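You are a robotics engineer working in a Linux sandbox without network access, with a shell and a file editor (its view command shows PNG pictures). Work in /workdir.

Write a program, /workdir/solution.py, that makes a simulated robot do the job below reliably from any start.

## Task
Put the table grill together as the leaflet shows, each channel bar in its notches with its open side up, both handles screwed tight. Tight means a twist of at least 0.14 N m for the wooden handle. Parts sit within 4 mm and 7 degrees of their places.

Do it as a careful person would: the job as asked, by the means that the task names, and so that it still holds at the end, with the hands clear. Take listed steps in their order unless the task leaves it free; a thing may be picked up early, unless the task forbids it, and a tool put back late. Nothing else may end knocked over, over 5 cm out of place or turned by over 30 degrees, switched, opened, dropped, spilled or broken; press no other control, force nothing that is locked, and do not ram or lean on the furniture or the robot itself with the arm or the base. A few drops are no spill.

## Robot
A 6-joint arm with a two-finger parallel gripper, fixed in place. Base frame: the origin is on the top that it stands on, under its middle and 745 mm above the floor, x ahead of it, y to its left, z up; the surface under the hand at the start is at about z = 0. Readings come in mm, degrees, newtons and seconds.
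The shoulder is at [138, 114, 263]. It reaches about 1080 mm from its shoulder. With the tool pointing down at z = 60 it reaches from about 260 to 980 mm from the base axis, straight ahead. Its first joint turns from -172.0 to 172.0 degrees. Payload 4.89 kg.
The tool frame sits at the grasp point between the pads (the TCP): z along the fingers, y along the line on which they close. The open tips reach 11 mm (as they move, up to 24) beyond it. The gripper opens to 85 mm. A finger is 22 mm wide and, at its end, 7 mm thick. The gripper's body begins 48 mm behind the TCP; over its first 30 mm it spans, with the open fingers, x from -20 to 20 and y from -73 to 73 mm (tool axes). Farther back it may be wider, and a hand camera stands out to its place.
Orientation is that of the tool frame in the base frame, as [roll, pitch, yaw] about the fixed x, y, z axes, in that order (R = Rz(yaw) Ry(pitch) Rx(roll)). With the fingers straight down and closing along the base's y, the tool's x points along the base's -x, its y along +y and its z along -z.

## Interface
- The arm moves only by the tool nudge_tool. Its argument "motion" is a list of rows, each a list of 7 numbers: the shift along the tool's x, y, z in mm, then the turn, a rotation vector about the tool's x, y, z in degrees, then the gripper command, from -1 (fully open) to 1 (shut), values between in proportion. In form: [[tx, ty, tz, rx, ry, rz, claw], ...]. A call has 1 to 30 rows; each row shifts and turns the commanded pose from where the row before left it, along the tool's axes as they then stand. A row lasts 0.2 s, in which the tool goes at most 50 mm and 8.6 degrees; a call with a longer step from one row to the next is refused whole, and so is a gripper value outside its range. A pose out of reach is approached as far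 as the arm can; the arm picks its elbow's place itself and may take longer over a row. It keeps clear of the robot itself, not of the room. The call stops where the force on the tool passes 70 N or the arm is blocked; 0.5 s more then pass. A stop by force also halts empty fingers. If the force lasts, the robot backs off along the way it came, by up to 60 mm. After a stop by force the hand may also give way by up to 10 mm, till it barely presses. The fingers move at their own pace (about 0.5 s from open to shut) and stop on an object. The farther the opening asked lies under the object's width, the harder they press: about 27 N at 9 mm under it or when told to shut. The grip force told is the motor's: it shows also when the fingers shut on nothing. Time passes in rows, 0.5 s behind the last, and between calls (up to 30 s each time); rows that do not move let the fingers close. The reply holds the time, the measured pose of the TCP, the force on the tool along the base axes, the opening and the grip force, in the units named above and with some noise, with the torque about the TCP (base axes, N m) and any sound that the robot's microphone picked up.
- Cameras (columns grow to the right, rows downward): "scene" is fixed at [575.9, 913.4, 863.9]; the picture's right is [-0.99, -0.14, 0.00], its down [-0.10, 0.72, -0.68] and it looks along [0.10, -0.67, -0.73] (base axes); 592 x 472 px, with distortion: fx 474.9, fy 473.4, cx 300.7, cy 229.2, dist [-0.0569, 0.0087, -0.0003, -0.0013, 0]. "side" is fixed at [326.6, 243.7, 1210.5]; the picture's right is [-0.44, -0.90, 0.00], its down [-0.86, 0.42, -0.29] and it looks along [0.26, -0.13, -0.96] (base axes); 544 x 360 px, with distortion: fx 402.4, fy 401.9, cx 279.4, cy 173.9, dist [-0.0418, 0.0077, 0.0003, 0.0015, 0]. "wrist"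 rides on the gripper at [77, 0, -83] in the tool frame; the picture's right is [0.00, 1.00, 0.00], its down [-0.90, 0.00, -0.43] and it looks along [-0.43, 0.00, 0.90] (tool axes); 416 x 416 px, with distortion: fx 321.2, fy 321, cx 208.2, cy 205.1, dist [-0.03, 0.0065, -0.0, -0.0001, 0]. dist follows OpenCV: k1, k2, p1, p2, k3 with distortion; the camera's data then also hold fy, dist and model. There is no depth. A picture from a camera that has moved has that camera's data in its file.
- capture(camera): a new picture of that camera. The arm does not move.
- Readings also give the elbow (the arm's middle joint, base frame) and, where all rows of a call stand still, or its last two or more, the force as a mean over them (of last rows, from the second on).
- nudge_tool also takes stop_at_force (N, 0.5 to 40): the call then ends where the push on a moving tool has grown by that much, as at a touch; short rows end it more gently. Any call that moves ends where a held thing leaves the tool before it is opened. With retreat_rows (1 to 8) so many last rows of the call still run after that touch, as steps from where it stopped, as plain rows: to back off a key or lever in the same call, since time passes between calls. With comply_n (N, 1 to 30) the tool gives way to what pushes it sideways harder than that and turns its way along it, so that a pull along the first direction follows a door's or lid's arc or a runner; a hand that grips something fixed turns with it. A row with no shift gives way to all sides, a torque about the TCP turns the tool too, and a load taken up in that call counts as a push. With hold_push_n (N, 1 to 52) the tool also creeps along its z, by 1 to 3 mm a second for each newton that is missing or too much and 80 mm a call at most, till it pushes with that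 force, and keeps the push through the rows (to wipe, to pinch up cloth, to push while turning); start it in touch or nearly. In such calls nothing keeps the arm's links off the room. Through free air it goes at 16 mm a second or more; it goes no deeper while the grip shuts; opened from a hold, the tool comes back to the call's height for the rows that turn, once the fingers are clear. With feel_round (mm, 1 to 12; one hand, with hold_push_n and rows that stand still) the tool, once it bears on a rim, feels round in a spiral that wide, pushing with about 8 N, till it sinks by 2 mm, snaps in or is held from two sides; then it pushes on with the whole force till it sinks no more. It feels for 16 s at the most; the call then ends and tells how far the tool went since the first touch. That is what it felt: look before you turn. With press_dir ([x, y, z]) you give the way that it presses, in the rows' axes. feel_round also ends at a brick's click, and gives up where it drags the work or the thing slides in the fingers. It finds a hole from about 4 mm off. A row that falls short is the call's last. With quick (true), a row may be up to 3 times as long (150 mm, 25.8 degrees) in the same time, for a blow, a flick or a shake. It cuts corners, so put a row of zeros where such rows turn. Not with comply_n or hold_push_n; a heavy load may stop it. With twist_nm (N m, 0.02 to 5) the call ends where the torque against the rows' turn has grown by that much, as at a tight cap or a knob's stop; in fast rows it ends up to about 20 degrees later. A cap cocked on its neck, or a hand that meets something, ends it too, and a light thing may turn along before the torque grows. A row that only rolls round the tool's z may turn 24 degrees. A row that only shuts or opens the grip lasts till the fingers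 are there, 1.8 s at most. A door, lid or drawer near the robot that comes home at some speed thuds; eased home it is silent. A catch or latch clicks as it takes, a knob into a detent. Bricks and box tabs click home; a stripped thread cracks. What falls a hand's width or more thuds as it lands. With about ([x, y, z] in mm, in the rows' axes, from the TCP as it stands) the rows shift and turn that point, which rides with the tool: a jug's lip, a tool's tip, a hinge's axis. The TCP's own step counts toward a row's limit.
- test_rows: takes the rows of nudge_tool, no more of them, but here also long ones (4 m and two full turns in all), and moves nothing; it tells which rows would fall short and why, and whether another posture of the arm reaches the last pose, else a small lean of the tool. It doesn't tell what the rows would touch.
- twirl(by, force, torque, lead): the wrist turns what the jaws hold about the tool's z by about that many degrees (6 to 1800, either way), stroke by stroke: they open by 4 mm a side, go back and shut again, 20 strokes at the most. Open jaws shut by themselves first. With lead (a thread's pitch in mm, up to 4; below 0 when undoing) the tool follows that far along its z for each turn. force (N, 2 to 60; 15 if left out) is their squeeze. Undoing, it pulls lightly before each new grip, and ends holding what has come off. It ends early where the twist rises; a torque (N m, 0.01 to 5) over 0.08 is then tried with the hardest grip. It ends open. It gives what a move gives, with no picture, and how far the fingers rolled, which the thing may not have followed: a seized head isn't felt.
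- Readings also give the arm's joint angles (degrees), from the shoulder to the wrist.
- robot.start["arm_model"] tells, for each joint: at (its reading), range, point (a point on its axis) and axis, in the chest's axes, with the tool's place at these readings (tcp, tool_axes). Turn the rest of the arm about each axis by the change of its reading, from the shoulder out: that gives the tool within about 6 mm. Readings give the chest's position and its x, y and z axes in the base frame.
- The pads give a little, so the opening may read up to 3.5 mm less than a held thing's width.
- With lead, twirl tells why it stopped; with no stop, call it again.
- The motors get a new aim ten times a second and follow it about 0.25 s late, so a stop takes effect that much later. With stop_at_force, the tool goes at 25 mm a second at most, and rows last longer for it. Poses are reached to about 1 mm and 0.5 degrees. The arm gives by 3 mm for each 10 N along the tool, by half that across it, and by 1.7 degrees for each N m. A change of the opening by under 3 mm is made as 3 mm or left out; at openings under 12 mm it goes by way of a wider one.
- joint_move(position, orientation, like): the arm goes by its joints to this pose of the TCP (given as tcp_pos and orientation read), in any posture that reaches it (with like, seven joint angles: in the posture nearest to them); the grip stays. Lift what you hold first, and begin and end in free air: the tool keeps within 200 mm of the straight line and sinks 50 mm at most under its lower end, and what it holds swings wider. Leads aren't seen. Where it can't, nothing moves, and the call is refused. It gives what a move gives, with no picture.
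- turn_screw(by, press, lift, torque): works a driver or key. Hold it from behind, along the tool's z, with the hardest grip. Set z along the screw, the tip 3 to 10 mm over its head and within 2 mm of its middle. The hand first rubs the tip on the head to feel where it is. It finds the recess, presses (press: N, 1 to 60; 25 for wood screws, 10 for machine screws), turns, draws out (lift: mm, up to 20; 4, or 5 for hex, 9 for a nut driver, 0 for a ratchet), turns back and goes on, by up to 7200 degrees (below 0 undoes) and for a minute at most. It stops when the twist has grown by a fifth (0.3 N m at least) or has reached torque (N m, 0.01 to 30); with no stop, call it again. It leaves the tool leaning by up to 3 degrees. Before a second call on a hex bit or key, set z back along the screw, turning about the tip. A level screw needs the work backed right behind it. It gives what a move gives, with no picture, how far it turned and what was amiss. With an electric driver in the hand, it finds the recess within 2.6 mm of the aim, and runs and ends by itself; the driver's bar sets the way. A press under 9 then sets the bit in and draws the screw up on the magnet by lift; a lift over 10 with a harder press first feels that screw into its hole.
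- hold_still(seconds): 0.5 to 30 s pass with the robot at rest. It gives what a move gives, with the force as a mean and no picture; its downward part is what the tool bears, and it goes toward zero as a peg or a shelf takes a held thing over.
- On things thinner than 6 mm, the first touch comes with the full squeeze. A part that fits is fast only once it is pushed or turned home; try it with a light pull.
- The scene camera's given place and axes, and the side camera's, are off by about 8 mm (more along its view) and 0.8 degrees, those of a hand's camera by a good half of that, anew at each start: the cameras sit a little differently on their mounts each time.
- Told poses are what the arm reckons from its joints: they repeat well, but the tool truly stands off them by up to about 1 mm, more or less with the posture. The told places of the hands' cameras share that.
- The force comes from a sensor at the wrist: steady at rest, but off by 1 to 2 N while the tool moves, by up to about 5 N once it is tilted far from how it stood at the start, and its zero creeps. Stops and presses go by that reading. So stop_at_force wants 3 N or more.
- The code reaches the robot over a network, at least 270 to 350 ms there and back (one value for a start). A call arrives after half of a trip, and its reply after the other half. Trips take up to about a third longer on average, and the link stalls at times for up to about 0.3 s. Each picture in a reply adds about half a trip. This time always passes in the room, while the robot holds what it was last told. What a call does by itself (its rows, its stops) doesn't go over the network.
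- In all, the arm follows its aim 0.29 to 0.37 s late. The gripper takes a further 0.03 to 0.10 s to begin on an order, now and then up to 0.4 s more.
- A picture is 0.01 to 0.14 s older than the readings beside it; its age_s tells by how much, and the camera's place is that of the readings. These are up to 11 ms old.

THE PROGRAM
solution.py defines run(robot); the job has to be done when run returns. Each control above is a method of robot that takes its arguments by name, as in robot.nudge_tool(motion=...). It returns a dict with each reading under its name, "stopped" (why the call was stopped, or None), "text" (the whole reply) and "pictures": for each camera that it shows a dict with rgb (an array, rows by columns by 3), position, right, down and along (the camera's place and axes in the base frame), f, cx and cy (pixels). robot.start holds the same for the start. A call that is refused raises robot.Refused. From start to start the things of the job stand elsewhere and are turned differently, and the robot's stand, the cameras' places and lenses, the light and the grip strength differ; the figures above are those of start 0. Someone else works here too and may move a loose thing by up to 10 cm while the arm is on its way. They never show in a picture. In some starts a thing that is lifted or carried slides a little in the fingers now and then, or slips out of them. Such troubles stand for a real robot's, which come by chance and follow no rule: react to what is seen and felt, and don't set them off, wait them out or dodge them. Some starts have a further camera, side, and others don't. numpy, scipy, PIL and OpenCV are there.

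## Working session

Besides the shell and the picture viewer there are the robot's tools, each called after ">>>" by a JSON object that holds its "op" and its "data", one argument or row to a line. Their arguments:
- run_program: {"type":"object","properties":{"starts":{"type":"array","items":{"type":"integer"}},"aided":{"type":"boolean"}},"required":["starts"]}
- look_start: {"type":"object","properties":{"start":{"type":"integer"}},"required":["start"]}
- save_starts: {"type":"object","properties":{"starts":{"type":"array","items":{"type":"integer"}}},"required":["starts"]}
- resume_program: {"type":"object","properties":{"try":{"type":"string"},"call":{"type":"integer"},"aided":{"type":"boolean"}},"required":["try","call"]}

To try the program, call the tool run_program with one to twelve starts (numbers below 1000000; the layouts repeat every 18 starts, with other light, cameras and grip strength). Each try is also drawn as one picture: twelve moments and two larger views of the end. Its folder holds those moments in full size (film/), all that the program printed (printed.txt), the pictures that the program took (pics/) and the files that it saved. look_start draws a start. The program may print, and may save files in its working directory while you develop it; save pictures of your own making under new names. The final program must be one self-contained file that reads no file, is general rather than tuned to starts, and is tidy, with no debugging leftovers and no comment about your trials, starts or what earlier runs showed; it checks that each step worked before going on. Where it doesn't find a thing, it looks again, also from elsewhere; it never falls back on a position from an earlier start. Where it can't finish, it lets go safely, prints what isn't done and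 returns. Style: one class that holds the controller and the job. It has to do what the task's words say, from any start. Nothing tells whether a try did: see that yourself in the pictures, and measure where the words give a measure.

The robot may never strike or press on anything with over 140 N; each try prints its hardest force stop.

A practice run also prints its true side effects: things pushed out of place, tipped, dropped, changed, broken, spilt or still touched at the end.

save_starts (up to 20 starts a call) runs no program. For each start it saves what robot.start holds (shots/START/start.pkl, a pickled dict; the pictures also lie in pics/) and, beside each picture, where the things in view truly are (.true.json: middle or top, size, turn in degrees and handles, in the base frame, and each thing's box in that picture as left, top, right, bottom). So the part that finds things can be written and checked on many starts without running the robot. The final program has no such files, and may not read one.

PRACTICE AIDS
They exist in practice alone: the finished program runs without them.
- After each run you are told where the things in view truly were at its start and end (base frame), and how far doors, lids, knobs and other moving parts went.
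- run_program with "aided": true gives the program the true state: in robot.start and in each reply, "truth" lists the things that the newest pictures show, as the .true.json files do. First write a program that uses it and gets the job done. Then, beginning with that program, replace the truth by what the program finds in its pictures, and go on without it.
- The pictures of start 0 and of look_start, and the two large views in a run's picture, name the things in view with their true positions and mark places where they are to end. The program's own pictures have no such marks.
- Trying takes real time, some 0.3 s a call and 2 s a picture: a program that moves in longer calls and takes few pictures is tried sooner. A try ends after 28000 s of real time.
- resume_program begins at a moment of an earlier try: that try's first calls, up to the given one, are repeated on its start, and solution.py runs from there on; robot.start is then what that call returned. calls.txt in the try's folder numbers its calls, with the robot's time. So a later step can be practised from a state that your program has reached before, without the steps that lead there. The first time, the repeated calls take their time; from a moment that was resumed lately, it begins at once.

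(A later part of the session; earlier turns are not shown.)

```bash
cd /workdir; cat src/f_job.py
```

```text
    # ------------------------------------------------------------------------------------ finding

    def sweep(self):
        """Takes pictures of all the table that is in reach, from high up."""
        counts = np.ceil(2 * norm(self.table[:3, :2], axis=0) / 350).astype(int)
        x, y = combinations(*[(2 * np.arange(count) + 1) / count - 1 for count in counts])
        stations = list(apply(self.table, np.c_[x, y, 0 * x]))
        views = []
        while stations:
            station = stations.pop(int(np.argmin(norm(stations - self.tool()[:3, 3], axis=1))))
            outward = (station - self.shoulder) * [1, 1, 0]
            if norm(outward) > 150:
                try:
                    views.append(self.look_at(station + outward * (np.clip(norm(outward), 300, 980) / norm(outward) - 1), 500))
                except RuntimeError as problem:
                    print(f"part of the table was not seen: {problem}")
        if not views:
            raise RuntimeError("the table cannot be seen")
        return views

    def survey(self, views):
        """Finds the firebox and every part that is not yet on it, and charts what else is in the way."""
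        bare = self.bare_table(views)
        self.measure_table(bare)
        self.things = [thing for thing in self.things if self.firebox is thing or self.firebox is thing.base]
        middle, reach = self.table[:3, 3], abs(self.table[:2, :2]).sum(1).max()
        for kind, count in (("firebox", 1), ("rack", 1), ("pan", 1), ("gutter", 1), ("bar", 8), ("handle", 2), ("upright", 2)):
            count -= sum(thing.kind == kind or (kind in HANDLES and thing.kind in HANDLES) for thing in self.things)
            found = self.locate(kind, views, middle, reach, 3 if kind in HANDLES else 4, self.things) if count > 0 else []
            for score, pose in [one for one in found if abs(apply(inv(self.table), one[1][None, :3, 3])).max() < 1][:count]:
                if score > SURE:
                    self.adopt(self.add(kind, pose), views)
        if self.firebox is None:
            raise RuntimeError("the firebox was not found")
        self.chart_heights(bare)

    def adopt(self, thing, views):
        """Takes in a newly found thing, and what stands in it."""
        if thing.kind == "firebox":
            self.firebox = thing
        if thing.kind not in HANDLES:
            self.measure(thing, views, [5, 5, 0, 0, 0, 2])
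        if thing.kind == "rack":
            for kind, slot in RACK_SLOTS:
                pose, agreement = self.fit(kind, thing.pose @ slot, views, [5, 1, 0, 1, 0, 0.5], self.things)
                if agreement > CLEAR_EDGES:
                    self.add(kind, pose, thing)

    def view_firebox(self, count):
        """Takes pictures of the firebox from so many sides."""
        views = []
        for x in (0, 50, -50, 0)[:count]:
            views.append(self.look_at(apply(self.firebox.pose, np.array([[x, 0, 60]]))[0], 310, views))
        return views

    def calibrate(self):
        """Measures the firebox and the hand camera's mount together."""
        views = self.view_firebox(4)
        if not all(self.measure(self.firebox, views, [5, 5, 0, 0, 0, 1.5], [4, 4, 5, 0.5, 0.5, 0.5]) for _ in range(2)):
            raise RuntimeError("the firebox could not be measured")

    def measure(self, thing, views, spread, mount_spread=(0,) * 6):
        """Corrects a thing's pose from views in which it is expected, and tells whether it is there."""
        pose, agreement = self.fit(thing.kind, thing.pose, views, spread, self.others(thing), mount_spread)
        if agreement > CLEAR_EDGES:
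            self.relocate(thing, pose)
        return agreement > CLEAR_EDGES

    def sight(self, thing, view):
        """Finds a thing again in a view, even if it has been moved; tells whether it did."""
        if thing.base is not None:
            return self.measure(thing.base, [view], [2, 2, 0, 0, 0, 1]) and self.measure(thing, [view], [4, 1, 0.5, 0.5, 0.5, 0.5])
        known = [other for other in self.others(thing) if other.base is not thing]
        found = self.locate(thing.kind, [view], thing.pose[:3, 3], 125, 1.5 if thing.kind in HANDLES else 2.5, known, 0.001)
        if not found or found[0][0] < SURE:
            return False
        self.relocate(thing, min(variants(thing.kind, found[0][1]), key=lambda pose: abs(steps(thing.pose, pose)[5])))
        return thing.kind in HANDLES or self.measure(thing, [view], [3, 3, 0, 0, 0, 2])

    def find(self, thing):
        """Goes to look at a thing, if need be from several sides."""
        views = []
        for reach in (170 + 1.2 * EXTENTS[thing.kind][0], 400, 400):
            views.append(self.look_at(thing.pose[:3, 3] + [0, 0, EXTENTS[thing.kind][2] / 2], reach, views))
            if self.sight(thing, views[-1]):
                return
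        raise RuntimeError(f"the {thing.kind} is not where it was")

    def is_there(self, thing, view):
        """Tells from a close view, which may show only a part of it, whether a thing is still in its place."""
        if thing.base is not None or thing is self.firebox:
            return self.fit(thing.kind, thing.pose, [view], [1.5, 1.5, 0.5, 0, 0, 0.4], self.others(thing))[1] > CLEAR_EDGES
        inside = EXTENTS[thing.kind] * combinations(np.linspace(-0.8, 0.8, 17), (-0.4, 0, 0.4), (0.4,)).T
        bare = self.chart([view], [view.clear], apply(thing.pose, inside)[None])[..., TABLE]
        return (bare > 0.5).sum() <= 0.3 * np.isfinite(bare).sum()

    # ----------------------------------------------------------------------------------- handling

    def lift(self, height):
        """Raises the hand, and stops if what it holds is caught."""
        if self.feel_towards(raised(self.tool(), height), 4, 10):
            raise RuntimeError("something holds it down")

    def pick(self, thing, way):
        """Grips a thing and lifts it; tells whether it was still there."""
        goal = thing.pose @ way.approach
        self.set_gap(way.opening)
        self.travel(raised(goal, 50))
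        if not self.is_there(thing, self.look()):
            self.setbacks += 1
            return False
        if self.feel_towards(goal, 4, 6) and distance(self.tool(), goal) > 3:
            raise RuntimeError("the fingers met something")
        grasp = way.hold @ inv(way.approach) @ inv(thing.pose) @ self.tool()
        grasp[:3, :3] = way.hold[:3, :3]
        self.set_gap(0)
        if abs(self.gap() - way.width) > min(3, way.width / 2):
            raise RuntimeError("the fingers did not shut on it")
        self.held = SimpleNamespace(thing=thing, grasp=grasp, width=way.width, release=way.release)
        if thing.base is not self.firebox:
            thing.home = thing.pose, thing.base
        self.lift(45)
        thing.base = None
        return True

    def let_go(self, base):
        """Leaves the held thing on a base, and raises the fingers off it."""
        held, self.held = self.held, None
        held.thing.pose, held.thing.base = self.tool() @ inv(held.grasp), base
        self.set_gap(held.release)
        self.lift(45)

    def lower(self, goal, slack):
        """Lowers the held thing towards a pose of the tool, feeling round for the way in while it
        stays more than the slack above it. Gives the height that remains."""
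        self.slide(raised(goal, 36), 15)
        if not (self.feel_towards(raised(goal, 14), 4, 5) or self.feel_towards(raised(goal, -9), 1.5, 4)):
            raise RuntimeError("there is nothing under it")
        before, height = np.inf, self.tool()[2, 3] - goal[2, 3]
        while slack < height < before - 1.5:
            self.follow([self.tool()] * 5, hold_push_n=8, feel_round=5, press_dir=(-self.tool()[2, :3]).tolist())
            before, height = height, self.tool()[2, 3] - goal[2, 3]
        return height

    def put_down(self, target, base=None):
        """Sets the held thing down on the table or in the rack."""
        goal, thing = target @ self.held.grasp, self.held.thing
        self.travel(raised(goal, 45))
        self.lower(goal, 6 if base else np.inf)
        self.let_go(base)
        thing.pose = target

    def hover(self, seat):
        """Brings the held thing over its seat, checks both, and gives the tool's pose at the seat."""
        held = self.held
        self.travel(raised(self.firebox.pose @ seat @ held.grasp, 45))
        view = self.look()
        held.thing.pose = self.tool() @ inv(held.grasp)
        if not self.is_there(self.firebox, view):
            raise RuntimeError("the firebox is not where it was")
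        if held.thing.kind not in HANDLES:
            self.fit(held.thing.kind, held.thing.pose, [view], [3, 0.3, 1.5, 0, 1.5, 0], self.others(held.thing))
        return self.firebox.pose @ seat @ held.grasp

    def insert(self, seat):
        """Lowers the held part into its seat and lets go; tells whether it was felt to go right in."""
        for tries_left in (2, 1, 0):
            height = self.lower(self.hover(seat), 2)
            if height < (2 if tries_left else 7):
                self.let_go(self.firebox)
                return height < 2
            self.lift(45 - height)
        raise RuntimeError("it does not go in")

    def screw_on(self, seat):
        """Sets the held handle on its stud and screws it tight."""
        thing, goal = self.held.thing, self.hover(seat)
        if self.lower(goal, 6.5) > 6.5:
            raise RuntimeError("the handle did not find its stud")
        self.held = None
        thing.pose, thing.base = self.firebox.pose @ seat, self.firebox
        for _ in range(4):
            self.reading = self.robot.twirl(by=720, force=15, torque=0.25, lead=1.25)
            if self.reading["stopped"]:
                break
        tight = "twist" in str(self.reading["stopped"]) and self.tool()[2, 3] - goal[2, 3] < 3
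        self.set_gap(44)
        self.lift(45)
        return tight

    def is_seated(self, thing, seat, felt):
        """Measures the firebox anew, and tells whether a part on it sits in its seat."""
        views = self.view_firebox(2)
        if not self.measure(self.firebox, views, [2, 2, 0, 0, 0, 0.7]):
            raise RuntimeError("the firebox is not where it was")
        if thing.kind in HANDLES:
            return felt
        if felt:
            thing.pose = self.firebox.pose @ seat
        if not self.measure(thing, views, [3, 0.5, 0.5, 0.3, 0.2, 0.2] if felt else [4, 2, 3, 1, 1.5, 1]):
            thing.base = None
            raise RuntimeError(f"the {thing.kind} is not on the firebox")
        error = steps(self.firebox.pose @ seat, thing.pose)
        return norm(error[:3]) < 3 and norm(error[3:]) < 5

    def advance(self, kind, seat):
        """Moves one part of this kind on towards its seat, and tells whether it now sits there."""
        loose = [thing for thing in self.things if thing.seat is None and thing.kind in (HANDLES if kind in HANDLES else [kind])]
        if not loose:
            raise RuntimeError("none is in sight")
        thing = loose[np.argmin([norm(one.pose[:3, 3] - self.shoulder) / 150 - 9 * (one.base is self.firebox) - 6 * (one.kind == "upright")
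                                 for one in loose] + self.doubt(len(loose)))]
        if thing.base is not self.firebox:
            self.find(thing)
        direct = thing.kind == kind and self.plan(thing, variants(kind, self.firebox.pose @ seat), limit=DIRECT[kind])
        if direct:
            way, target = direct
            seat = inv(self.firebox.pose) @ target
            if self.pick(thing, way) and self.is_seated(thing, seat, (self.screw_on if kind == "upright" else self.insert)(seat)):
                thing.seat = seat
            return thing.seat is not None
        self.move_closer(thing)
        return False

    def move_closer(self, thing):
        """Puts a thing down where it is easy to grip; a handle is stood up if that can be done at once."""
        standing = False
        if thing.kind == "handle":
            spots, costs = self.free_spots(thing, "upright")
            standing = self.plan(thing, spots @ STAND_UP, costs)
        plan = standing or self.plan(thing, *self.free_spots(thing, thing.kind))
        if not plan:
            raise RuntimeError(f"there is no way to grip the {thing.kind}")
        if self.pick(thing, plan[0]):
            self.put_down(plan[1])
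            if standing:
                thing.kind, thing.pose = "upright", plan[1] @ inv(STAND_UP)

    def gather(self):
        """Fetches a bar that the arm reaches only lying low, while the grill is not yet in its way;
        tells whether that work is over."""
        far = [thing for thing in self.things if thing.kind == "bar" and norm((thing.pose[:3, 3] - self.shoulder)[:2]) > 1000]
        if not far or self.setbacks > 2:
            return True
        self.find(far[0])
        self.move_closer(far[0])
        return False

    def free_hand(self):
        """Puts back what the hand holds, or lets go of it where it is caught, and raises the hand."""
        if self.held and self.held.thing.base is None:
            self.lift(30)
            self.put_down(*self.held.thing.home)
        elif self.held:
            self.feel_towards(self.held.thing.pose @ self.held.grasp, 1.5, 15)
            self.let_go(self.held.thing.base)
        elif self.tool()[2, 3] < 200:
            self.set_gap(min(85, self.gap() + 8))
            self.lift(45)

    def take_stock(self):
        """Gets to know the table, the kit and the hand camera, at the start and after a setback."""
        if self.firebox is None:
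            view = self.look("scene")
            self.learn_tint([view])
            self.measure_table(self.bare_table([view]))
            self.things, self.heights = [], np.full(self.leeway.shape, TALLEST)
        views = self.sweep()
        self.learn_tint(views)
        if self.firebox is None:
            self.survey(views)
        self.find(self.firebox)
        self.calibrate()
        self.survey(views)

    def persist(self, name, action):
        """Repeats an action until it tells that it is done; tells whether it came to that."""
        self.setbacks = 0
        for _ in range(ATTEMPTS):
            try:
                if self.lost:
                    self.free_hand()
                    self.take_stock()
                    self.lost = False
                if action():
                    return True
            except (RuntimeError, self.robot.Refused) as problem:
                print(f"{name}: {problem}")
                self.setbacks, self.lost = self.setbacks + 1, True
        return False

    def run(self):
        self.persist("getting ready", self.gather)
        for index, (name, kind, seat) in enumerate(STEPS):
            if not self.persist(name, partial(self.advance, kind, seat)):
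                print("not done:", ", ".join(step[0] for step in STEPS[index:]))
                return
        print("the grill is put together")


def run(robot):
    GrillAssembly(robot).run()
```

```bash
cd /workdir; cat src/c_vision.py src/d_room.py
```

```text
    # ------------------------------------------------------------------------------------- seeing

    @staticmethod
    def pose_of(picture):
        pose = frame(*picture["position"])
        pose[:3, :3] = Rotation.from_matrix(np.transpose([picture[k] for k in ("right", "down", "along")])).as_matrix()
        return pose

    def look(self, camera="wrist"):
        """A new picture with its camera's data."""
        picture = self.robot.capture(camera=camera)["pictures"][camera]
        logs = np.log(cv2.GaussianBlur(picture["rgb"].astype(np.float32), (0, 0), 0.7) + 8)
        shades = np.dstack([logs[..., 1], logs[..., 0] - logs[..., 1], logs[..., 1] - logs[..., 2]])
        view = SimpleNamespace(camera=camera, told=self.pose_of(picture), lens=picture, shades=shades,
                               clear=np.ones(logs.shape[:2], np.uint8))
        if camera == "wrist":
            view.clear = self.unhidden(view, self.tool() @ fingers(self.gap()), 14)
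        return view

    def eye(self, view):
        """The true pose of a view's camera, as far as its mount is known."""
        return view.told @ self.mounts[view.camera]

    def project(self, view, points, eye=None):
        """The pixels of points; those behind the camera land far outside the picture."""
        local = apply(inv(self.eye(view) if eye is None else eye), points)
        x, y = np.moveaxis(np.clip(local[..., :2] / np.maximum(local[..., 2:], 1e-3), -3, 3), -1, 0)
        lens, square = view.lens, x * x + y * y
        k1, k2, p1, p2 = lens["dist"][:4]
        gain = 1 + k1 * np.minimum(square, 1.5) + k2 * np.minimum(square, 1.5) ** 2
        return np.stack([lens["f"] * (x * gain + 2 * p1 * x * y + p2 * (square + 2 * x * x)) + lens["cx"],
                         lens["fy"] * (y * gain + 2 * p2 * x * y + p1 * (square + 2 * y * y)) + lens["cy"]], -1)

    def unhidden(self, view, shape, margin):
        """The mask of a view's pixels that neither the fingers nor this shape cover."""
        covered = np.zeros_like(view.clear)
        for one in shape:
            points = apply(one, CUBE)
            points = (points[:, None] + points[None]).reshape(-1, 3) / 2
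            points = points[apply(inv(self.eye(view)), points)[:, 2] > 15]
            if len(points):
                cv2.fillConvexPoly(covered, cv2.convexHull(self.project(view, points).astype(np.int32)), 1)
        return view.clear & ~cv2.dilate(covered, np.ones((2 * margin + 1,) * 2, np.uint8))

    @staticmethod
    def sample(image, pixels, method=cv2.INTER_LINEAR):
        return cv2.remap(image, pixels.astype(np.float32), None, method)

    def learn_tint(self, views):
        """Finds the table's hue in one camera: that of the warmest large area in the arm's reach."""
        floor = self.grid((self.shoulder[0], self.shoulder[1]), 850, 10)
        hues = np.vstack([self.sample(view.shades, self.project(view, floor), cv2.INTER_NEAREST)[
            self.sample(view.clear, self.project(view, floor), cv2.INTER_NEAREST) > 0] for view in views])[:, 1:]
        tint = hues[np.argsort(hues.sum(1))[int(0.7 * len(hues)):int(0.85 * len(hues))]].mean(0)
        for _ in range(4):
            tint = np.median(hues[norm(hues - tint, axis=1) < 0.08], axis=0)
        self.tints[views[0].camera] = tint

    def colours(self, view):
        """How much each pixel is grey, red, wood, brass or table, from 0 to 1."""
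        red, yellow = np.moveaxis(view.shades[..., 1:] - self.tints[view.camera], -1, 0)
        return np.dstack([ramp(-red - yellow, 0.07, 0.19), ramp(red - 0.5 * yellow, 0.06, 0.18),
                          ramp(yellow - 0.7 * abs(red), 0.03, 0.11), ramp(yellow, 0.33, 0.5),
                          ramp(-np.hypot(red, yellow), -0.1, -0.05)]).astype(np.float32)

    @staticmethod
    def grid(middle, reach, step):
        """A square of points on the table, rows along y and columns along x."""
        offsets = np.arange(-reach, reach + step / 2, step)
        x, y = np.meshgrid(middle[0] + offsets, middle[1] + offsets)
        return np.dstack([x, y, np.zeros_like(x)])

    def chart(self, views, masks, points):
        """The colours at these points, mostly from the steepest views; NaN where none shows them."""
        total = weights = 0
        for view, mask in zip(views, masks):
            pixels, rays = self.project(view, points), self.eye(view)[:3, 3] - points
            weight = self.sample(mask, pixels, cv2.INTER_NEAREST) * (rays[..., 2] / norm(rays, axis=-1)) ** 10
            total = total + weight[..., None].astype(np.float32) * self.sample(self.colours(view), pixels)
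            weights = weights + weight[..., None].astype(np.float32)
        return total / np.where(weights > 0, weights, np.nan)

    def locate(self, kind, views, middle, reach, step, known=(), pull=0.0):
        """The likely poses of things of one kind near a place, as (score, pose), the best first. The
        pull is what a score counts less for each mm from that place."""
        patches = LOOKS[kind]
        size = int(np.ceil(max(np.hypot(max(map(abs, p[2:4])), max(map(abs, p[4:6]))) for p in patches) / step))
        points = self.grid(middle, reach + size * step, step)
        masks = [self.unhidden(view, self.solid(known), 2) for view in views]
        charts = {z: np.nan_to_num(self.chart(views, masks, points + [0, 0, z]), nan=0.3)
                  for z in {patch[1] for patch in patches}}
        best, yaws = np.full(points.shape[:2], -1.0, np.float32), np.zeros(points.shape[:2])
        local = self.grid((0, 0), size * step, step)
        for yaw in np.arange(0, 360 / len(variants(kind, np.eye(4))), np.clip(130 / size, 3, 6)):
            x, y, _ = np.moveaxis(apply(frame(rz=-yaw), local) / step, -1, 0)
            kernels = {}
            for colour, z, x0, x1, y0, y1, weight in patches:
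                inside = (ramp(np.minimum(x - x0 / step, x1 / step - x), -0.5, 0.5)
                          * ramp(np.minimum(y - y0 / step, y1 / step - y), -0.5, 0.5))
                kernels[colour, z] = kernels.get((colour, z), 0) + weight * inside / inside.sum()
            score = sum(cv2.filter2D(charts[z][..., colour], -1, kernel.astype(np.float32))
                        for (colour, z), kernel in kernels.items())
            yaws[score > best] = yaw
            best = np.maximum(best, score)
        found = []
        best[abs(points[..., :2] - middle[:2]).max(-1) > reach] = -1
        while best.max() > 0.3 and len(found) < 16:
            cell = np.unravel_index((best - pull * norm(points[..., :2] - middle[:2], axis=-1)).argmax(), best.shape)
            pose = frame(*points[cell], rz=yaws[cell])
            found.append((float(best[cell]), pose))
            best[(abs(apply(inv(pose), points)[..., :2]) < EXTENTS[kind][:2] + 6).all(-1)] = -1
        return found

    def edge_profiles(self, kind, pose, view, others, offsets):
        """For each visible point on a thing's edges: the picture's edge strength across that edge,
        and how far the edge moves with the six steps of the thing and the six of the camera."""
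        eye, (local, directions) = self.eye(view), EDGES[kind]
        points = apply(pose, local)
        pixels = self.project(view, points)
        along = self.project(view, apply(pose, local + directions)) - pixels
        mask = cv2.erode(view.clear, np.ones((7, 7), np.uint8), borderValue=0)
        seen = self.sample(mask, pixels[None], cv2.INTER_NEAREST)[0] > 0
        seen &= norm(along, axis=1) * norm(points - eye[:3, 3], axis=1) > 0.3 * view.lens["f"]
        seen[seen] = ~hidden_by(np.vstack([pose @ SHAPES[kind], others]), eye[:3, 3], points[seen])
        if not seen.any():
            return np.zeros((0, len(offsets))), np.zeros((0, 12))
        local, points, pixels = local[seen], points[seen], pixels[seen]
        along = along[seen] / norm(along[seen], axis=1, keepdims=True)
        across = along[:, ::-1] * [1, -1]
        lines = pixels[:, None] + offsets[:, None] * across[:, None]
        shades = sum(self.sample(view.shades, lines + k * along[:, None], cv2.INTER_CUBIC) for k in (-1.5, 0, 1.5)) / 3
        strength = norm(np.gradient(shades, offsets, axis=1) * [1, 3, 3], axis=-1)
        strength = strength / (strength + 0.08) * self.sample(mask, lines, cv2.INTER_NEAREST)
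        moved = [self.project(view, apply(stepped(pose, step), local)) for step in 0.1 * np.eye(6)]
        moved += [self.project(view, points, stepped(eye, step)) for step in 0.1 * np.eye(6)]
        return strength, ((np.array(moved) - pixels) * across).sum(-1).T / 0.1

    def fit(self, kind, pose, views, spread, others=(), mount_spread=(0,) * 6):
        """Moves a thing, within about the spread of its six steps, until its edges lie on those in
        the views; with a mount spread, the camera's mount is corrected too. Gives the pose and how
        well the edges agree, from 0 to 1."""
        spread, camera = np.r_[spread, mount_spread], views[0].camera
        mount, others = self.mounts[camera], self.solid(others)
        state, result, agreement = np.zeros(12), pose, 0.0
        for reach, blurs in ((40, (5, 2.5, 1.2)), (8, (1.2,))):
            offsets = np.arange(-reach, reach + 0.1, 0.5)
            strength, slopes = map(np.vstack, zip(*[self.edge_profiles(kind, result, view, others, offsets)
                                                    for view in views]))
            if len(strength) < 12:
                break
            change, agreement = self.align(strength, slopes * spread, offsets, state, blurs)
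            state = state + change
            result = stepped(pose, (state * spread)[:6])
            self.mounts[camera] = stepped(mount, (state * spread)[6:])
        return result, agreement

    @staticmethod
    def align(strength, slopes, offsets, state, blurs):
        """The change of the state (in spreads) that brings most edge points onto strong edges."""
        rows, change = np.arange(len(strength)), np.zeros(len(state))

        def columns(shifts):
            return np.clip(np.rint(2 * (shifts - offsets[0])).astype(int), 0, len(offsets) - 1)

        _, gains, directions = np.linalg.svd(slopes, full_matrices=False)
        for blur in blurs:
            soft = gaussian_filter1d(strength, 2 * blur, axis=1) - 0.5 * gaussian_filter1d(strength, 6 * blur, axis=1)
            for direction in 3 * list(directions[gains > 1]):
                pace = min(0.3 * blur / abs(slopes @ direction).max(), 0.2)
                trials = change + np.outer(np.arange(-40, 41) * pace, direction)
                scores = soft[rows, columns(trials @ slopes.T)].sum(1) - 0.15 * ((state + trials) ** 2).sum(1)
                change = trials[scores.argmax()]
        before, after = np.roll(strength, 1, axis=1), np.roll(strength, -1, axis=1)
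        peaks = strength * ((strength > before) & (strength >= after))
        places = offsets + 0.25 * (after - before) / np.maximum(2 * strength - before - after, 1e-6)
        for width in (1.5, 1.2, 1.0, 0.8, 0.8, 0.8):
            votes = peaks * np.exp(-0.5 * ((offsets - (slopes @ change)[:, None]) / width) ** 2)
            weights, targets = 0.5 * votes.max(1) ** 2, places[rows, votes.argmax(1)]
            change = np.linalg.solve(slopes.T * weights @ slopes + np.eye(len(state)),
                                     slopes.T @ (weights * np.where(weights > 1e-4, targets, 0)) - state)
        return change, float(votes.max(1).mean())

    @staticmethod
    def solid(things):
        """The shape that these things make together."""
        return np.vstack([np.zeros((0, 4, 4))] + [thing.pose @ SHAPES[thing.kind] for thing in things])

    # ----------------------------------------------------------------------------------- the room

    def bare_table(self, views):
        """The cells of the room's chart in which these views show the table's top."""
        bare = self.chart(views, [view.clear for view in views], self.floor)[..., TABLE] > 0.5
        return cv2.morphologyEx(bare.astype(np.uint8), cv2.MORPH_OPEN, np.ones((3, 3)))

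    def measure_table(self, bare):
        """Finds the table's outline, as a flat box, round its bare parts and the robot's foot. A wall
        may stand at any of its far edges; the leeway is each cell's distance from those."""
        wide = cv2.morphologyEx(bare, cv2.MORPH_OPEN, np.ones((6, 6)))
        _, areas, sizes, _ = cv2.connectedComponentsWithStats(cv2.dilate(wide, np.ones((15, 15))))
        if len(sizes) < 2:
            raise RuntimeError("no table in sight")
        top = (areas == 1 + sizes[1:, cv2.CC_STAT_AREA].argmax()) & (bare > 0) | (norm(self.floor, axis=-1) < 100)
        middle, (length, width), angle = cv2.minAreaRect(self.floor[top][:, :2].astype(np.float32))
        self.table = frame(*middle, rz=angle) @ box(-length / 2, length / 2, -width / 2, width / 2, -1, 1)
        cells = apply(inv(self.table), self.floor)
        insets = [(1 - side * cells[..., axis]) * size / 2 for (axis, size), side in product(enumerate((length, width)), (-1, 1))]
        self.leeway = np.min([inset for inset in insets if inset[self.cells(self.shoulder)] > 400], axis=0)

    def room_around(self, things):
        """How far each cell of the chart lies from these things' outlines."""
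        spaces = [(abs(apply(inv(thing.pose), self.floor))[..., :2] - EXTENTS[thing.kind][:2]).max(-1)
                  for thing in things]
        return np.min(spaces, axis=0)

    def chart_heights(self, bare):
        """Gives a height to all that covers the table and is no part of the kit: the broader, the taller.
        What is very broad, like the leaflet, is taken to lean back from its front edge."""
        on_table = abs(apply(inv(self.table), self.floor)).max(-1) < 1
        covered = (on_table & (bare == 0) & (self.room_around(self.things) > 25)).astype(np.uint8)
        covered = cv2.morphologyEx(covered, cv2.MORPH_OPEN, np.ones((3, 3)))
        covered = cv2.morphologyEx(covered, cv2.MORPH_CLOSE, np.ones((5, 5)))
        depths = CELL * cv2.distanceTransform(covered, cv2.DIST_L2, 5)
        count, areas = cv2.connectedComponents(covered)
        x, y, _ = np.moveaxis(apply(inv(self.firebox.pose), self.floor), -1, 0)
        heights = np.zeros(bare.shape, np.float32)
        for area in (areas == index for index in range(1, count)):
            heights[area] = min(TALLEST, 4 * depths[area].max())
            if np.ptp(x[area]) > 300 and y[area].mean() > 0:
                fronts = np.where(abs(x[area][:, None] - x[area]) < 20, y[area], np.inf).min(1)
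                heights[area] = np.minimum(TALLEST, 2 * (y[area] - fronts))
        heights[norm(self.floor, axis=-1) < 260] = np.minimum(heights[norm(self.floor, axis=-1) < 260], 135)
        self.heights = cv2.dilate(heights, np.ones((3, 3)))

    def cells(self, points):
        """The indices of the chart's cells under these points."""
        index = np.clip(np.rint((points[..., :2] - self.floor[0, 0, :2]) / CELL).astype(int), 0, len(self.floor) - 1)
        return index[..., 1], index[..., 0]

    def clearance(self, joints, gap, things, load=None, leeway=15):
        """For each posture, how far the arm, the hand and the points of its load stay from the room
        and from these things; none, if they come nearer to a wall than the leeway."""
        hand = hand_points(round(gap)) if load is None else np.vstack([hand_points(round(gap)), load])
        links = links_for(joints, self.shoulder)[1:]
        points = np.concatenate([apply(link, own) for link, own in zip(links, [*LIMBS, hand])], axis=-2)
        cells = self.cells(points)
        space = np.where(self.leeway[cells] > leeway, points[..., 2] - self.heights[cells], -np.inf)
        low = points[..., 2] < 200
        points, nearest = points[low], space[low]
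        for thing in things:
            local = apply(inv(thing.pose), points)
            near = (abs(local) < EXTENTS[thing.kind] + 30).all(-1)
            nearest[near] = np.minimum(nearest[near], distance_to(SHAPES[thing.kind], local[near]))
        space[low] = nearest
        return space.min(-1)
```

```bash
cd /workdir; cat src/e_motion.py; cat dev/log.py dev/j_nohandles.py dev/ins.py dev/lg.sh dev/sub.py
```

```text
    # ------------------------------------------------------------------------------------- moving

    def rows(self, path):
        return [[*steps(start, end).tolist(), self.claw] for start, end in pairwise([self.tool(), *path])]

    def follow(self, path, **options):
        """Moves through these poses, one for each row, and checks that the load is still there."""
        self.reading = self.robot.nudge_tool(motion=self.rows(path), **options)
        if self.held and self.gap() < max(self.held.width - 5, self.held.width / 2):
            self.held = None
            raise RuntimeError("it slipped out of the fingers")

    def set_gap(self, gap):
        self.claw = float(1 - 2 * gap / 85)
        self.follow([self.tool()])

    def glide(self, curve, speed=42.0):
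        """Follows a curve of poses, given for 0 to 1, starting and ending gently."""
        shares = np.linspace(0, 1, 25)
        strides = np.array([steps(start, end) for start, end in pairwise(map(curve, shares))])
        rows = np.r_[0, np.maximum(norm(strides[:, :3], axis=1) / speed, norm(strides[:, 3:], axis=1) / 7).cumsum()]
        for begin, end in pairwise(np.linspace(0, rows[-1], 2 + int(rows[-1] / 26))):
            ticks = np.arange(int(end - begin) + 4) + 0.5
            pace = np.minimum(1, np.minimum(ticks / 2.5, ticks[::-1] / 3.5))
            path = [curve(share) for share in np.interp(begin + (end - begin) * pace.cumsum() / pace.sum(), rows, shares)]
            self.follow(path)
            if self.reading["stopped"] or distance(self.tool(), path[-1]) > 10:
                raise RuntimeError(f"the arm did not arrive: {self.reading['stopped'] or 'out of reach'}")

    def slide(self, goal, speed=25.0):
        """Moves the tool along a straight line."""
        start = self.tool()
        self.glide(lambda share: stepped(start, share * steps(start, goal)), speed)

    def feel_towards(self, goal, pace, force):
        """Moves straight towards a pose by so many mm for each row, and tells whether it touched."""
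        start = self.tool()
        count = 1 + int(distance(start, goal) / pace)
        path = [stepped(start, share * steps(start, goal)) for share in np.arange(1, count + 1) / count]
        for first in range(0, count, 30):
            self.follow(path[first:first + 30], stop_at_force=force)
            if self.reading["stopped"]:
                return True
        return False

    def can_reach(self, pose):
        """Asks the robot whether it could take this pose without meeting itself."""
        joints = np.linspace(*joints_for(np.array([self.tool(), pose]), self.shoulder), 13)[1:]
        text = self.robot.test_rows(motion=self.rows(links_for(joints, self.shoulder)[-1]))["text"]
        return "fall short" not in text

    def posture_above(self, pose, level):
        """The joint angles that raise a pose to a level, drawn in or out as far as the reach requires."""
        outward = (pose[:2, 3] - self.shoulder[:2]) / norm(pose[:2, 3] - self.shoulder[:2])
        shifts = np.arange(-240, 241, 15)
        joints = joints_for(frame(*np.outer(outward, shifts), level - pose[2, 3]) @ pose, self.shoulder)
        return joints[np.argmin(strain(joints) + abs(shifts) / 20)]

    def travel(self, goal):
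        """Goes to a pose in free air: up, across at the lowest level that is clear, and down."""
        start, held = self.tool(), self.held
        load = held and apply(inv(held.grasp), EDGES[held.thing.kind][0][::3])
        things = self.others(held and held.thing)
        ends = joints_for(np.array([start, goal]), self.shoulder)
        if not np.isfinite(ends).all():
            raise RuntimeError("the place is out of reach")
        margins = np.minimum(self.clearance(ends, self.gap(), things, load, -5), 12) - 3
        for level in range(int(min(start[2, 3], goal[2, 3])), 640, 35):
            first, last = (self.posture_above(pose, level) if level > pose[2, 3] + 5 else joints
                           for pose, joints in zip((start, goal), ends))
            legs = [(a, b, margin) for a, b, margin in ((ends[0], first, margins[0]), (first, last, 25),
                                                        (last, ends[1], margins[1])) if not np.allclose(a, b, atol=0.01)]
            if np.isfinite([first, last]).all() and all(
                    self.clearance(np.linspace(a, b, 2 + int(abs(b - a) @ JOINT_SWEEP / 35)), self.gap(), things,
                                   load, -5).min() >= margin for a, b, margin in legs):
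                for a, b, _ in legs:
                    self.glide(lambda share, a=a, b=b: links_for(a + share * (b - a), self.shoulder)[-1])
                return
        raise RuntimeError("no free way for the arm")

    # ----------------------------------------------------------------------------------- planning

    def doubt(self, count):
        """Random costs that grow with each setback, so that a new attempt goes another way."""
        return self.random.uniform(0, 0.8 * min(self.setbacks, 4), count)

    def look_at(self, point, reach, unlike=()):
        """Takes a picture of a point from that far away, as steeply as the arm can, and from another
        side than these views."""
        lean, bearing, roll = combinations((0, 12, 24, 36, 48), range(0, 360, 30), range(0, 360, 30))
        eyes = frame(*point, ry=lean, rz=bearing) @ frame(z=reach, rx=180, rz=roll - bearing) @ frame(rx=-6)
        poses = eyes @ inv(self.camera)
        joints = joints_for(poses, self.shoulder)
        costs = np.where(bearing > 30 * lean, np.inf, lean / 12) + 3 * strain(joints) + self.doubt(len(poses))
        costs += np.nan_to_num(abs(joints - joints_for(self.tool(), self.shoulder)).max(-1) / 50)
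        for view in unlike:
            costs += 5 * ramp(distance(eyes, view.told), 0.55 * reach, 0)
            costs += 2 * ramp(np.vecdot(eyes[:, :3, 0], view.told[:3, 0]), 0, 1)
        if self.gap() < 80:
            self.set_gap(85)
        for index in np.argsort(costs)[:np.isfinite(costs).sum()]:
            if self.clearance(joints[index], 85, self.things) > 35 and self.can_reach(poses[index]):
                self.travel(poses[index])
                return self.look()
        raise RuntimeError("no place to look from")

    def effort(self, poses):
        """The cost of the postures in which the tool comes down to these poses."""
        strains = [strain(joints_for(raised(poses, height), self.shoulder)) for height in (0, 50)]
        return 2 * np.maximum(*strains) + 7 * (1 + poses[..., 2, 2])

    def tightness(self, pose, gap, things):
        """The cost of coming down to a pose with little room for the hand; infinite with none."""
        space = self.clearance(joints_for(raised(pose, np.array([0, 15, 50])), self.shoulder), gap, things).min()
        return 3 * ramp(space, 4, 0) ** 2 if space > 0.3 else np.inf

    def plan(self, thing, targets, extras=0.0, limit=np.inf):
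        """The best way to grip a thing and the best of the target poses to take it to, each of which
        may have an extra cost; None if there is none under the limit."""
        ways = GRIPS[thing.kind]
        costs = ways.cost + self.effort(thing.pose @ ways.approach) + self.doubt(len(ways))
        ways, costs = ways[costs < limit], costs[costs < limit]
        totals = costs[:, None] + self.effort(targets @ ways.hold[:, None]) + extras
        best = None
        for i in np.argsort(totals.min(1, initial=np.inf)):
            if totals[i].min() >= limit:
                break
            pick = thing.pose @ ways[i].approach
            totals[i] += self.tightness(pick, ways[i].opening, self.things)
            for j in np.argsort(totals[i])[:40]:
                if totals[i, j] >= limit:
                    break
                place = targets[j] @ ways[i].hold
                total = totals[i, j] + self.tightness(place, ways[i].release, self.others(thing))
                if total < limit and self.can_reach(pick) and self.can_reach(place):
                    best, limit = (ways[i], targets[j]), total - 0.2
        return best

    def free_spots(self, thing, kind):
        """Poses on the bare table, in easy reach, for a thing that is then of this kind; and their costs."""
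        on_table = abs(apply(inv(self.table), self.floor)).max(-1) < 0.97
        room = np.minimum(CELL * cv2.distanceTransform((on_table & (self.heights == 0)).astype(np.uint8), cv2.DIST_L2, 5),
                          self.room_around(self.others(thing)))
        cells = self.floor[::4, ::4]
        cells = cells[(room[::4, ::4] > 40) & (abs(norm(cells[..., :2] - self.shoulder[:2], axis=-1) - 570) < 190)]
        spots = frame(cells[:, :1], cells[:, 1:2], rz=np.arange(0, 360, 30)).reshape(-1, 4, 4)
        outline = combinations(np.linspace(-1, 1, 9), (-1, 1), (0,)).T * EXTENTS[kind]
        space = room[self.cells(apply(spots, outline))].min(-1)
        costs = distance(spots, thing.pose) / 400 + 4 * ramp(space, 110, 30)
        best = [index for index in np.argsort(costs) if space[index] > 30][:240]
        return spots[best], costs[best]


# ======================= development logger (not part of the final program) =======================
import pickle as _pk, time as _time, traceback as _tb
np.set_printoptions(suppress=True, linewidth=220, precision=1)
_KIND={'table grill firebox':'firebox','ember pan':'pan','grease gutter':'gutter','notched rail':'rail','wind shield':'shield','channel bar':'bar','wooden handle':'handle'}
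class _Robot:
    def __init__(s,r): s.r=r; s.start=r.start; s.Refused=r.Refused; s.n=0; s.pics=0; s.truth=r.start.get('truth'); s.t=r.start.get('t',0); s.f=open('log.txt','w'); s.views=[]
    def say(s,*a): print(f'[{s.n} {s.t:.0f}s p{s.pics-1}]',*a,file=s.f,flush=True)
    def __getattr__(s,name):
        def call(**kw):
            r=getattr(s.r,name)(**kw); s.n+=1; s.t=r.get('t',s.t)
            if name=='capture': s.pics+=1; s.truth=r.get('truth')
            extra={k:v for k,v in r.items() if k not in('stopped','text','t','tcp_pos','orientation','contact_force','moment','finger_gap','finger_force','joint angles','elbow','mean force','chest position','chest axes','pictures','taken','truth') and not k.startswith(('joints allow','hardest press','stops so far','stopped in row'))}
            hp=[v for k,v in r.items() if k.startswith('hardest press')]
            if hp and hp!=s.__dict__.get('hp'): s.hp=hp; s.say('!!!! ARM PRESS',hp,r.get('joint angles'),r['tcp_pos'],r['orientation'])
            if name=='test_rows':
                if 'fall short' in r['text']: s.say('  test_rows',r['text'][:160])
            elif name!='capture' and (r['stopped'] or extra or 'out of reach' in r['text'] or (len(kw)>1 and 'stop_at_force' not in kw) or 'heard' in r['text'] or 'sound' in r['text']):
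                s.say('  ',name,[f'{k}={v}' for k,v in kw.items() if k in('stop_at_force','feel_round','comply_n')],(r['stopped'] or '').replace('the force on the tool changed by as much as was asked','PUSH').replace('stopped in ','').split('; the commanded')[0][:150],r['tcp_pos'],'F',r['contact_force'],r['moment'],'gap',r['finger_gap'],extra or '','SHORT' if 'out of reach' in r['text'] else '',[l for l in r['text'].split('\n') if 'heard' in l or 'sound' in l] or '')
            return r
        return call
class Logged(GrillAssembly):
    def err(s,kind,pose):
        tr=s.robot.truth
        if not tr: return ''
        tr=tr['things'] if isinstance(tr,dict) else tr
        c=[t for t in tr if _KIND.get(t['name'])==('handle' if kind=='upright' else kind)]
        if not c: return 'no truth'
        mid=apply(pose,np.array([[0,0,EXTENTS[kind][2]/2]]))[0]
        t=min(c,key=lambda t:norm(mid-t['centre'])); yaw=t['yaw']+(90 if kind=='bar' else 180 if kind=='handle' else 0); m=360 if kind in('handle','firebox') else 180
        return f"ERR {pose[:3,:3].T@(mid-t['centre'])} {(heading(pose)-yaw+m/2)%m-m/2:.1f} tilt {t['tilt']}"
    def look(s,camera='wrist'):
        v=super().look(camera); v.index=s.robot.pics-1
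        s.robot.views.append(dict(index=v.index,camera=camera,reading={k:s.reading[k] for k in('tcp_pos','orientation','finger_gap')},truth=s.robot.truth,mounts=dict(s.mounts),tints=dict(s.tints),
            things=[dict(kind=t.kind,pose=t.pose,seat=t.seat,base=t.base and t.base.kind,held=bool(s.held and s.held.thing is t)) for t in s.things],grasp=s.held and s.held.grasp))
        return v
    def fit(s,kind,pose,views,spread,*a,**k):
        p,q=super().fit(kind,pose,views,spread,*a,**k); s.robot.say('   fit',kind,len(views),f'q={q:.2f} moved',steps(pose,p),s.err(kind,p) if len(views)<5 else ''); return p,q
    def locate(s,kind,views,*a,**k):
        f=super().locate(kind,views,*a,**k); s.robot.say('   locate',kind,[round(x[0],2) for x in f[:11]],s.err(kind,f[0][1]) if f and len(views)==1 else ''); return f
    def plan(s,thing,targets,*a,**k):
        t0=_time.process_time(); p=super().plan(thing,targets,*a,**k)
        if p:
            w=p[0]; z=w.hold[:3,2]
            s.robot.say('  plan',thing.kind,len(targets),f'cost {w.cost:.1f} x {w.hold[0,3]:.0f} z {w.hold[2,3]:.0f} tilt {np.degrees(np.arcsin(w.hold[2,0])):.0f} mis',steps(w.hold,w.approach)[3:],'open',w.opening,'q',joints_for(thing.pose@w.approach,s.shoulder).round(),joints_for(p[1]@w.hold,s.shoulder).round(),f'{_time.process_time()-t0:.1f}s')
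        else: s.robot.say('  plan',thing.kind,len(targets),'NONE',f'{_time.process_time()-t0:.1f}s')
        return p
    def set_gap(s,gap):
        super().set_gap(gap)
        if gap==0: s.robot.say('   shut',s.gap(),s.reading['finger_force'],s.reading['contact_force'])
    def lower(s,goal,slack):
        h=super().lower(goal,slack); s.robot.say('   lowered',s.held.thing.kind,steps(goal@inv(s.held.grasp),s.tool()@inv(s.held.grasp))); return h
    def hover(s,seat):
        g=super().hover(seat); s.robot.say('   held',s.held.thing.kind,s.err(s.held.thing.kind,s.held.thing.pose),'fb',s.err('firebox',s.firebox.pose)); return g
    def dump(s):
        _pk.dump(dict(views=s.robot.views,heights=s.heights,leeway=s.leeway,table=s.table,mounts=s.mounts,tints=s.tints,things=[dict(kind=t.kind,pose=t.pose,seat=t.seat,base=t.base and t.base.kind) for t in s.things]),open('state.pkl','wb'))
def _wrap(name):
    base=getattr(Logged,name)
    def f(s,*a,**k):
        if name not in('is_there','is_seated','insert','screw_on'): s.robot.say(name.upper(),*[x.kind+str(x.pose[:3,3]) if hasattr(x,'kind') else x for x in a if isinstance(x,str) or hasattr(x,'kind')])
        try: r=base(s,*a,**k)
        except Exception as e: s.robot.say('!!',name,repr(e)); raise
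        if isinstance(r,(bool,np.bool_)) and not r: s.robot.say(' ->',name,r)
        return r
    setattr(Logged,name,f)
for _n in 'survey calibrate find pick put_down insert screw_on is_seated is_there advance take_stock free_hand'.split():
    if hasattr(Logged,_n): _wrap(_n)
def job(g): g.run()
def run(robot):
    g=Logged(_Robot(robot))
    try: job(g)
    except Exception: g.robot.say(_tb.format_exc()); print(_tb.format_exc()[-700:])
    g.robot.say('END cpu',round(_time.process_time())); g.dump()
del STEPS[:2]
import sys,re,glob
for d in sorted(glob.glob(f'/workdir/runs/{sys.argv[1]}*')):
    print('==',d.split('/')[-1]); line=''; L=open(d+'/log.txt').read().split('\n')
    num=lambda s:[float(x) for x in re.findall(r'-?\d+\.?\d*',s)]
    for i,l in enumerate(L):
        b=l.split('] ',1)[-1].strip(); tag=l.split(']')[0]+']'
        if b.startswith('ADVANCE') or b.startswith('TAKE_STOCK'):
            if line: print(line)
            line=tag.split()[-1][:-1]+' '+b.replace('ADVANCE ','')[:7]
        elif b.startswith('held'):
            m=re.findall(r'ERR \[([^\]]*)\] (\S+) tilt (\d+)',b)
            if m: line+=f" | held {num(m[0][0])} {m[0][1]} t{m[0][2]}"+(f" fb {num(m[1][0])[:2]}" if len(m)>1 else '')
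            f=re.search(r'fit (\w+) 1 q=(\S+) moved \[([^\]]*)\]',L[i-1])
            if f and f[1]!='firebox': v=num(f[3]); line+=f" fit {v[0]},{v[2]},{v[4]}"
        elif 'feel_round' in b: line+=' FR:'+('sank' if 'sank' in b else 'drag' if 'drag' in b else 'slid' if 'slid' in b else 'none')
        elif b.startswith('lowered'): line+=f" low {num(b)[:3]}"
        elif b.startswith('!!') and b.split()[1] in('advance','take_stock','free_hand') or 'ARM PRESS' in b or b.startswith('->') and 'advance' not in b: line+=' '+b[:70].replace('RuntimeError','')
    print(line)
#!/bin/bash
# usage: lg.sh run_dir [from] [to]
sed -E "s/\{'hardest press[^}]*\}//; s/\{'stopped in row[^}]*\}//; s/the push on the tool grew by the force asked for/PUSH/; s/  +/ /g" runs/$1/log.txt | sed -n "${2:-1},${3:-9999}p" | cut -c1-${W:-190}
def sub(f,a,b,n=1):
    f='/workdir/'+(f if '/' in f else 'src/'+f); s=open(f).read(); assert s.count(a)>=1,('missing',f,a); assert n==0 or s.count(a)==n,('count',s.count(a),a); open(f,'w').write(s.replace(a,b))
```

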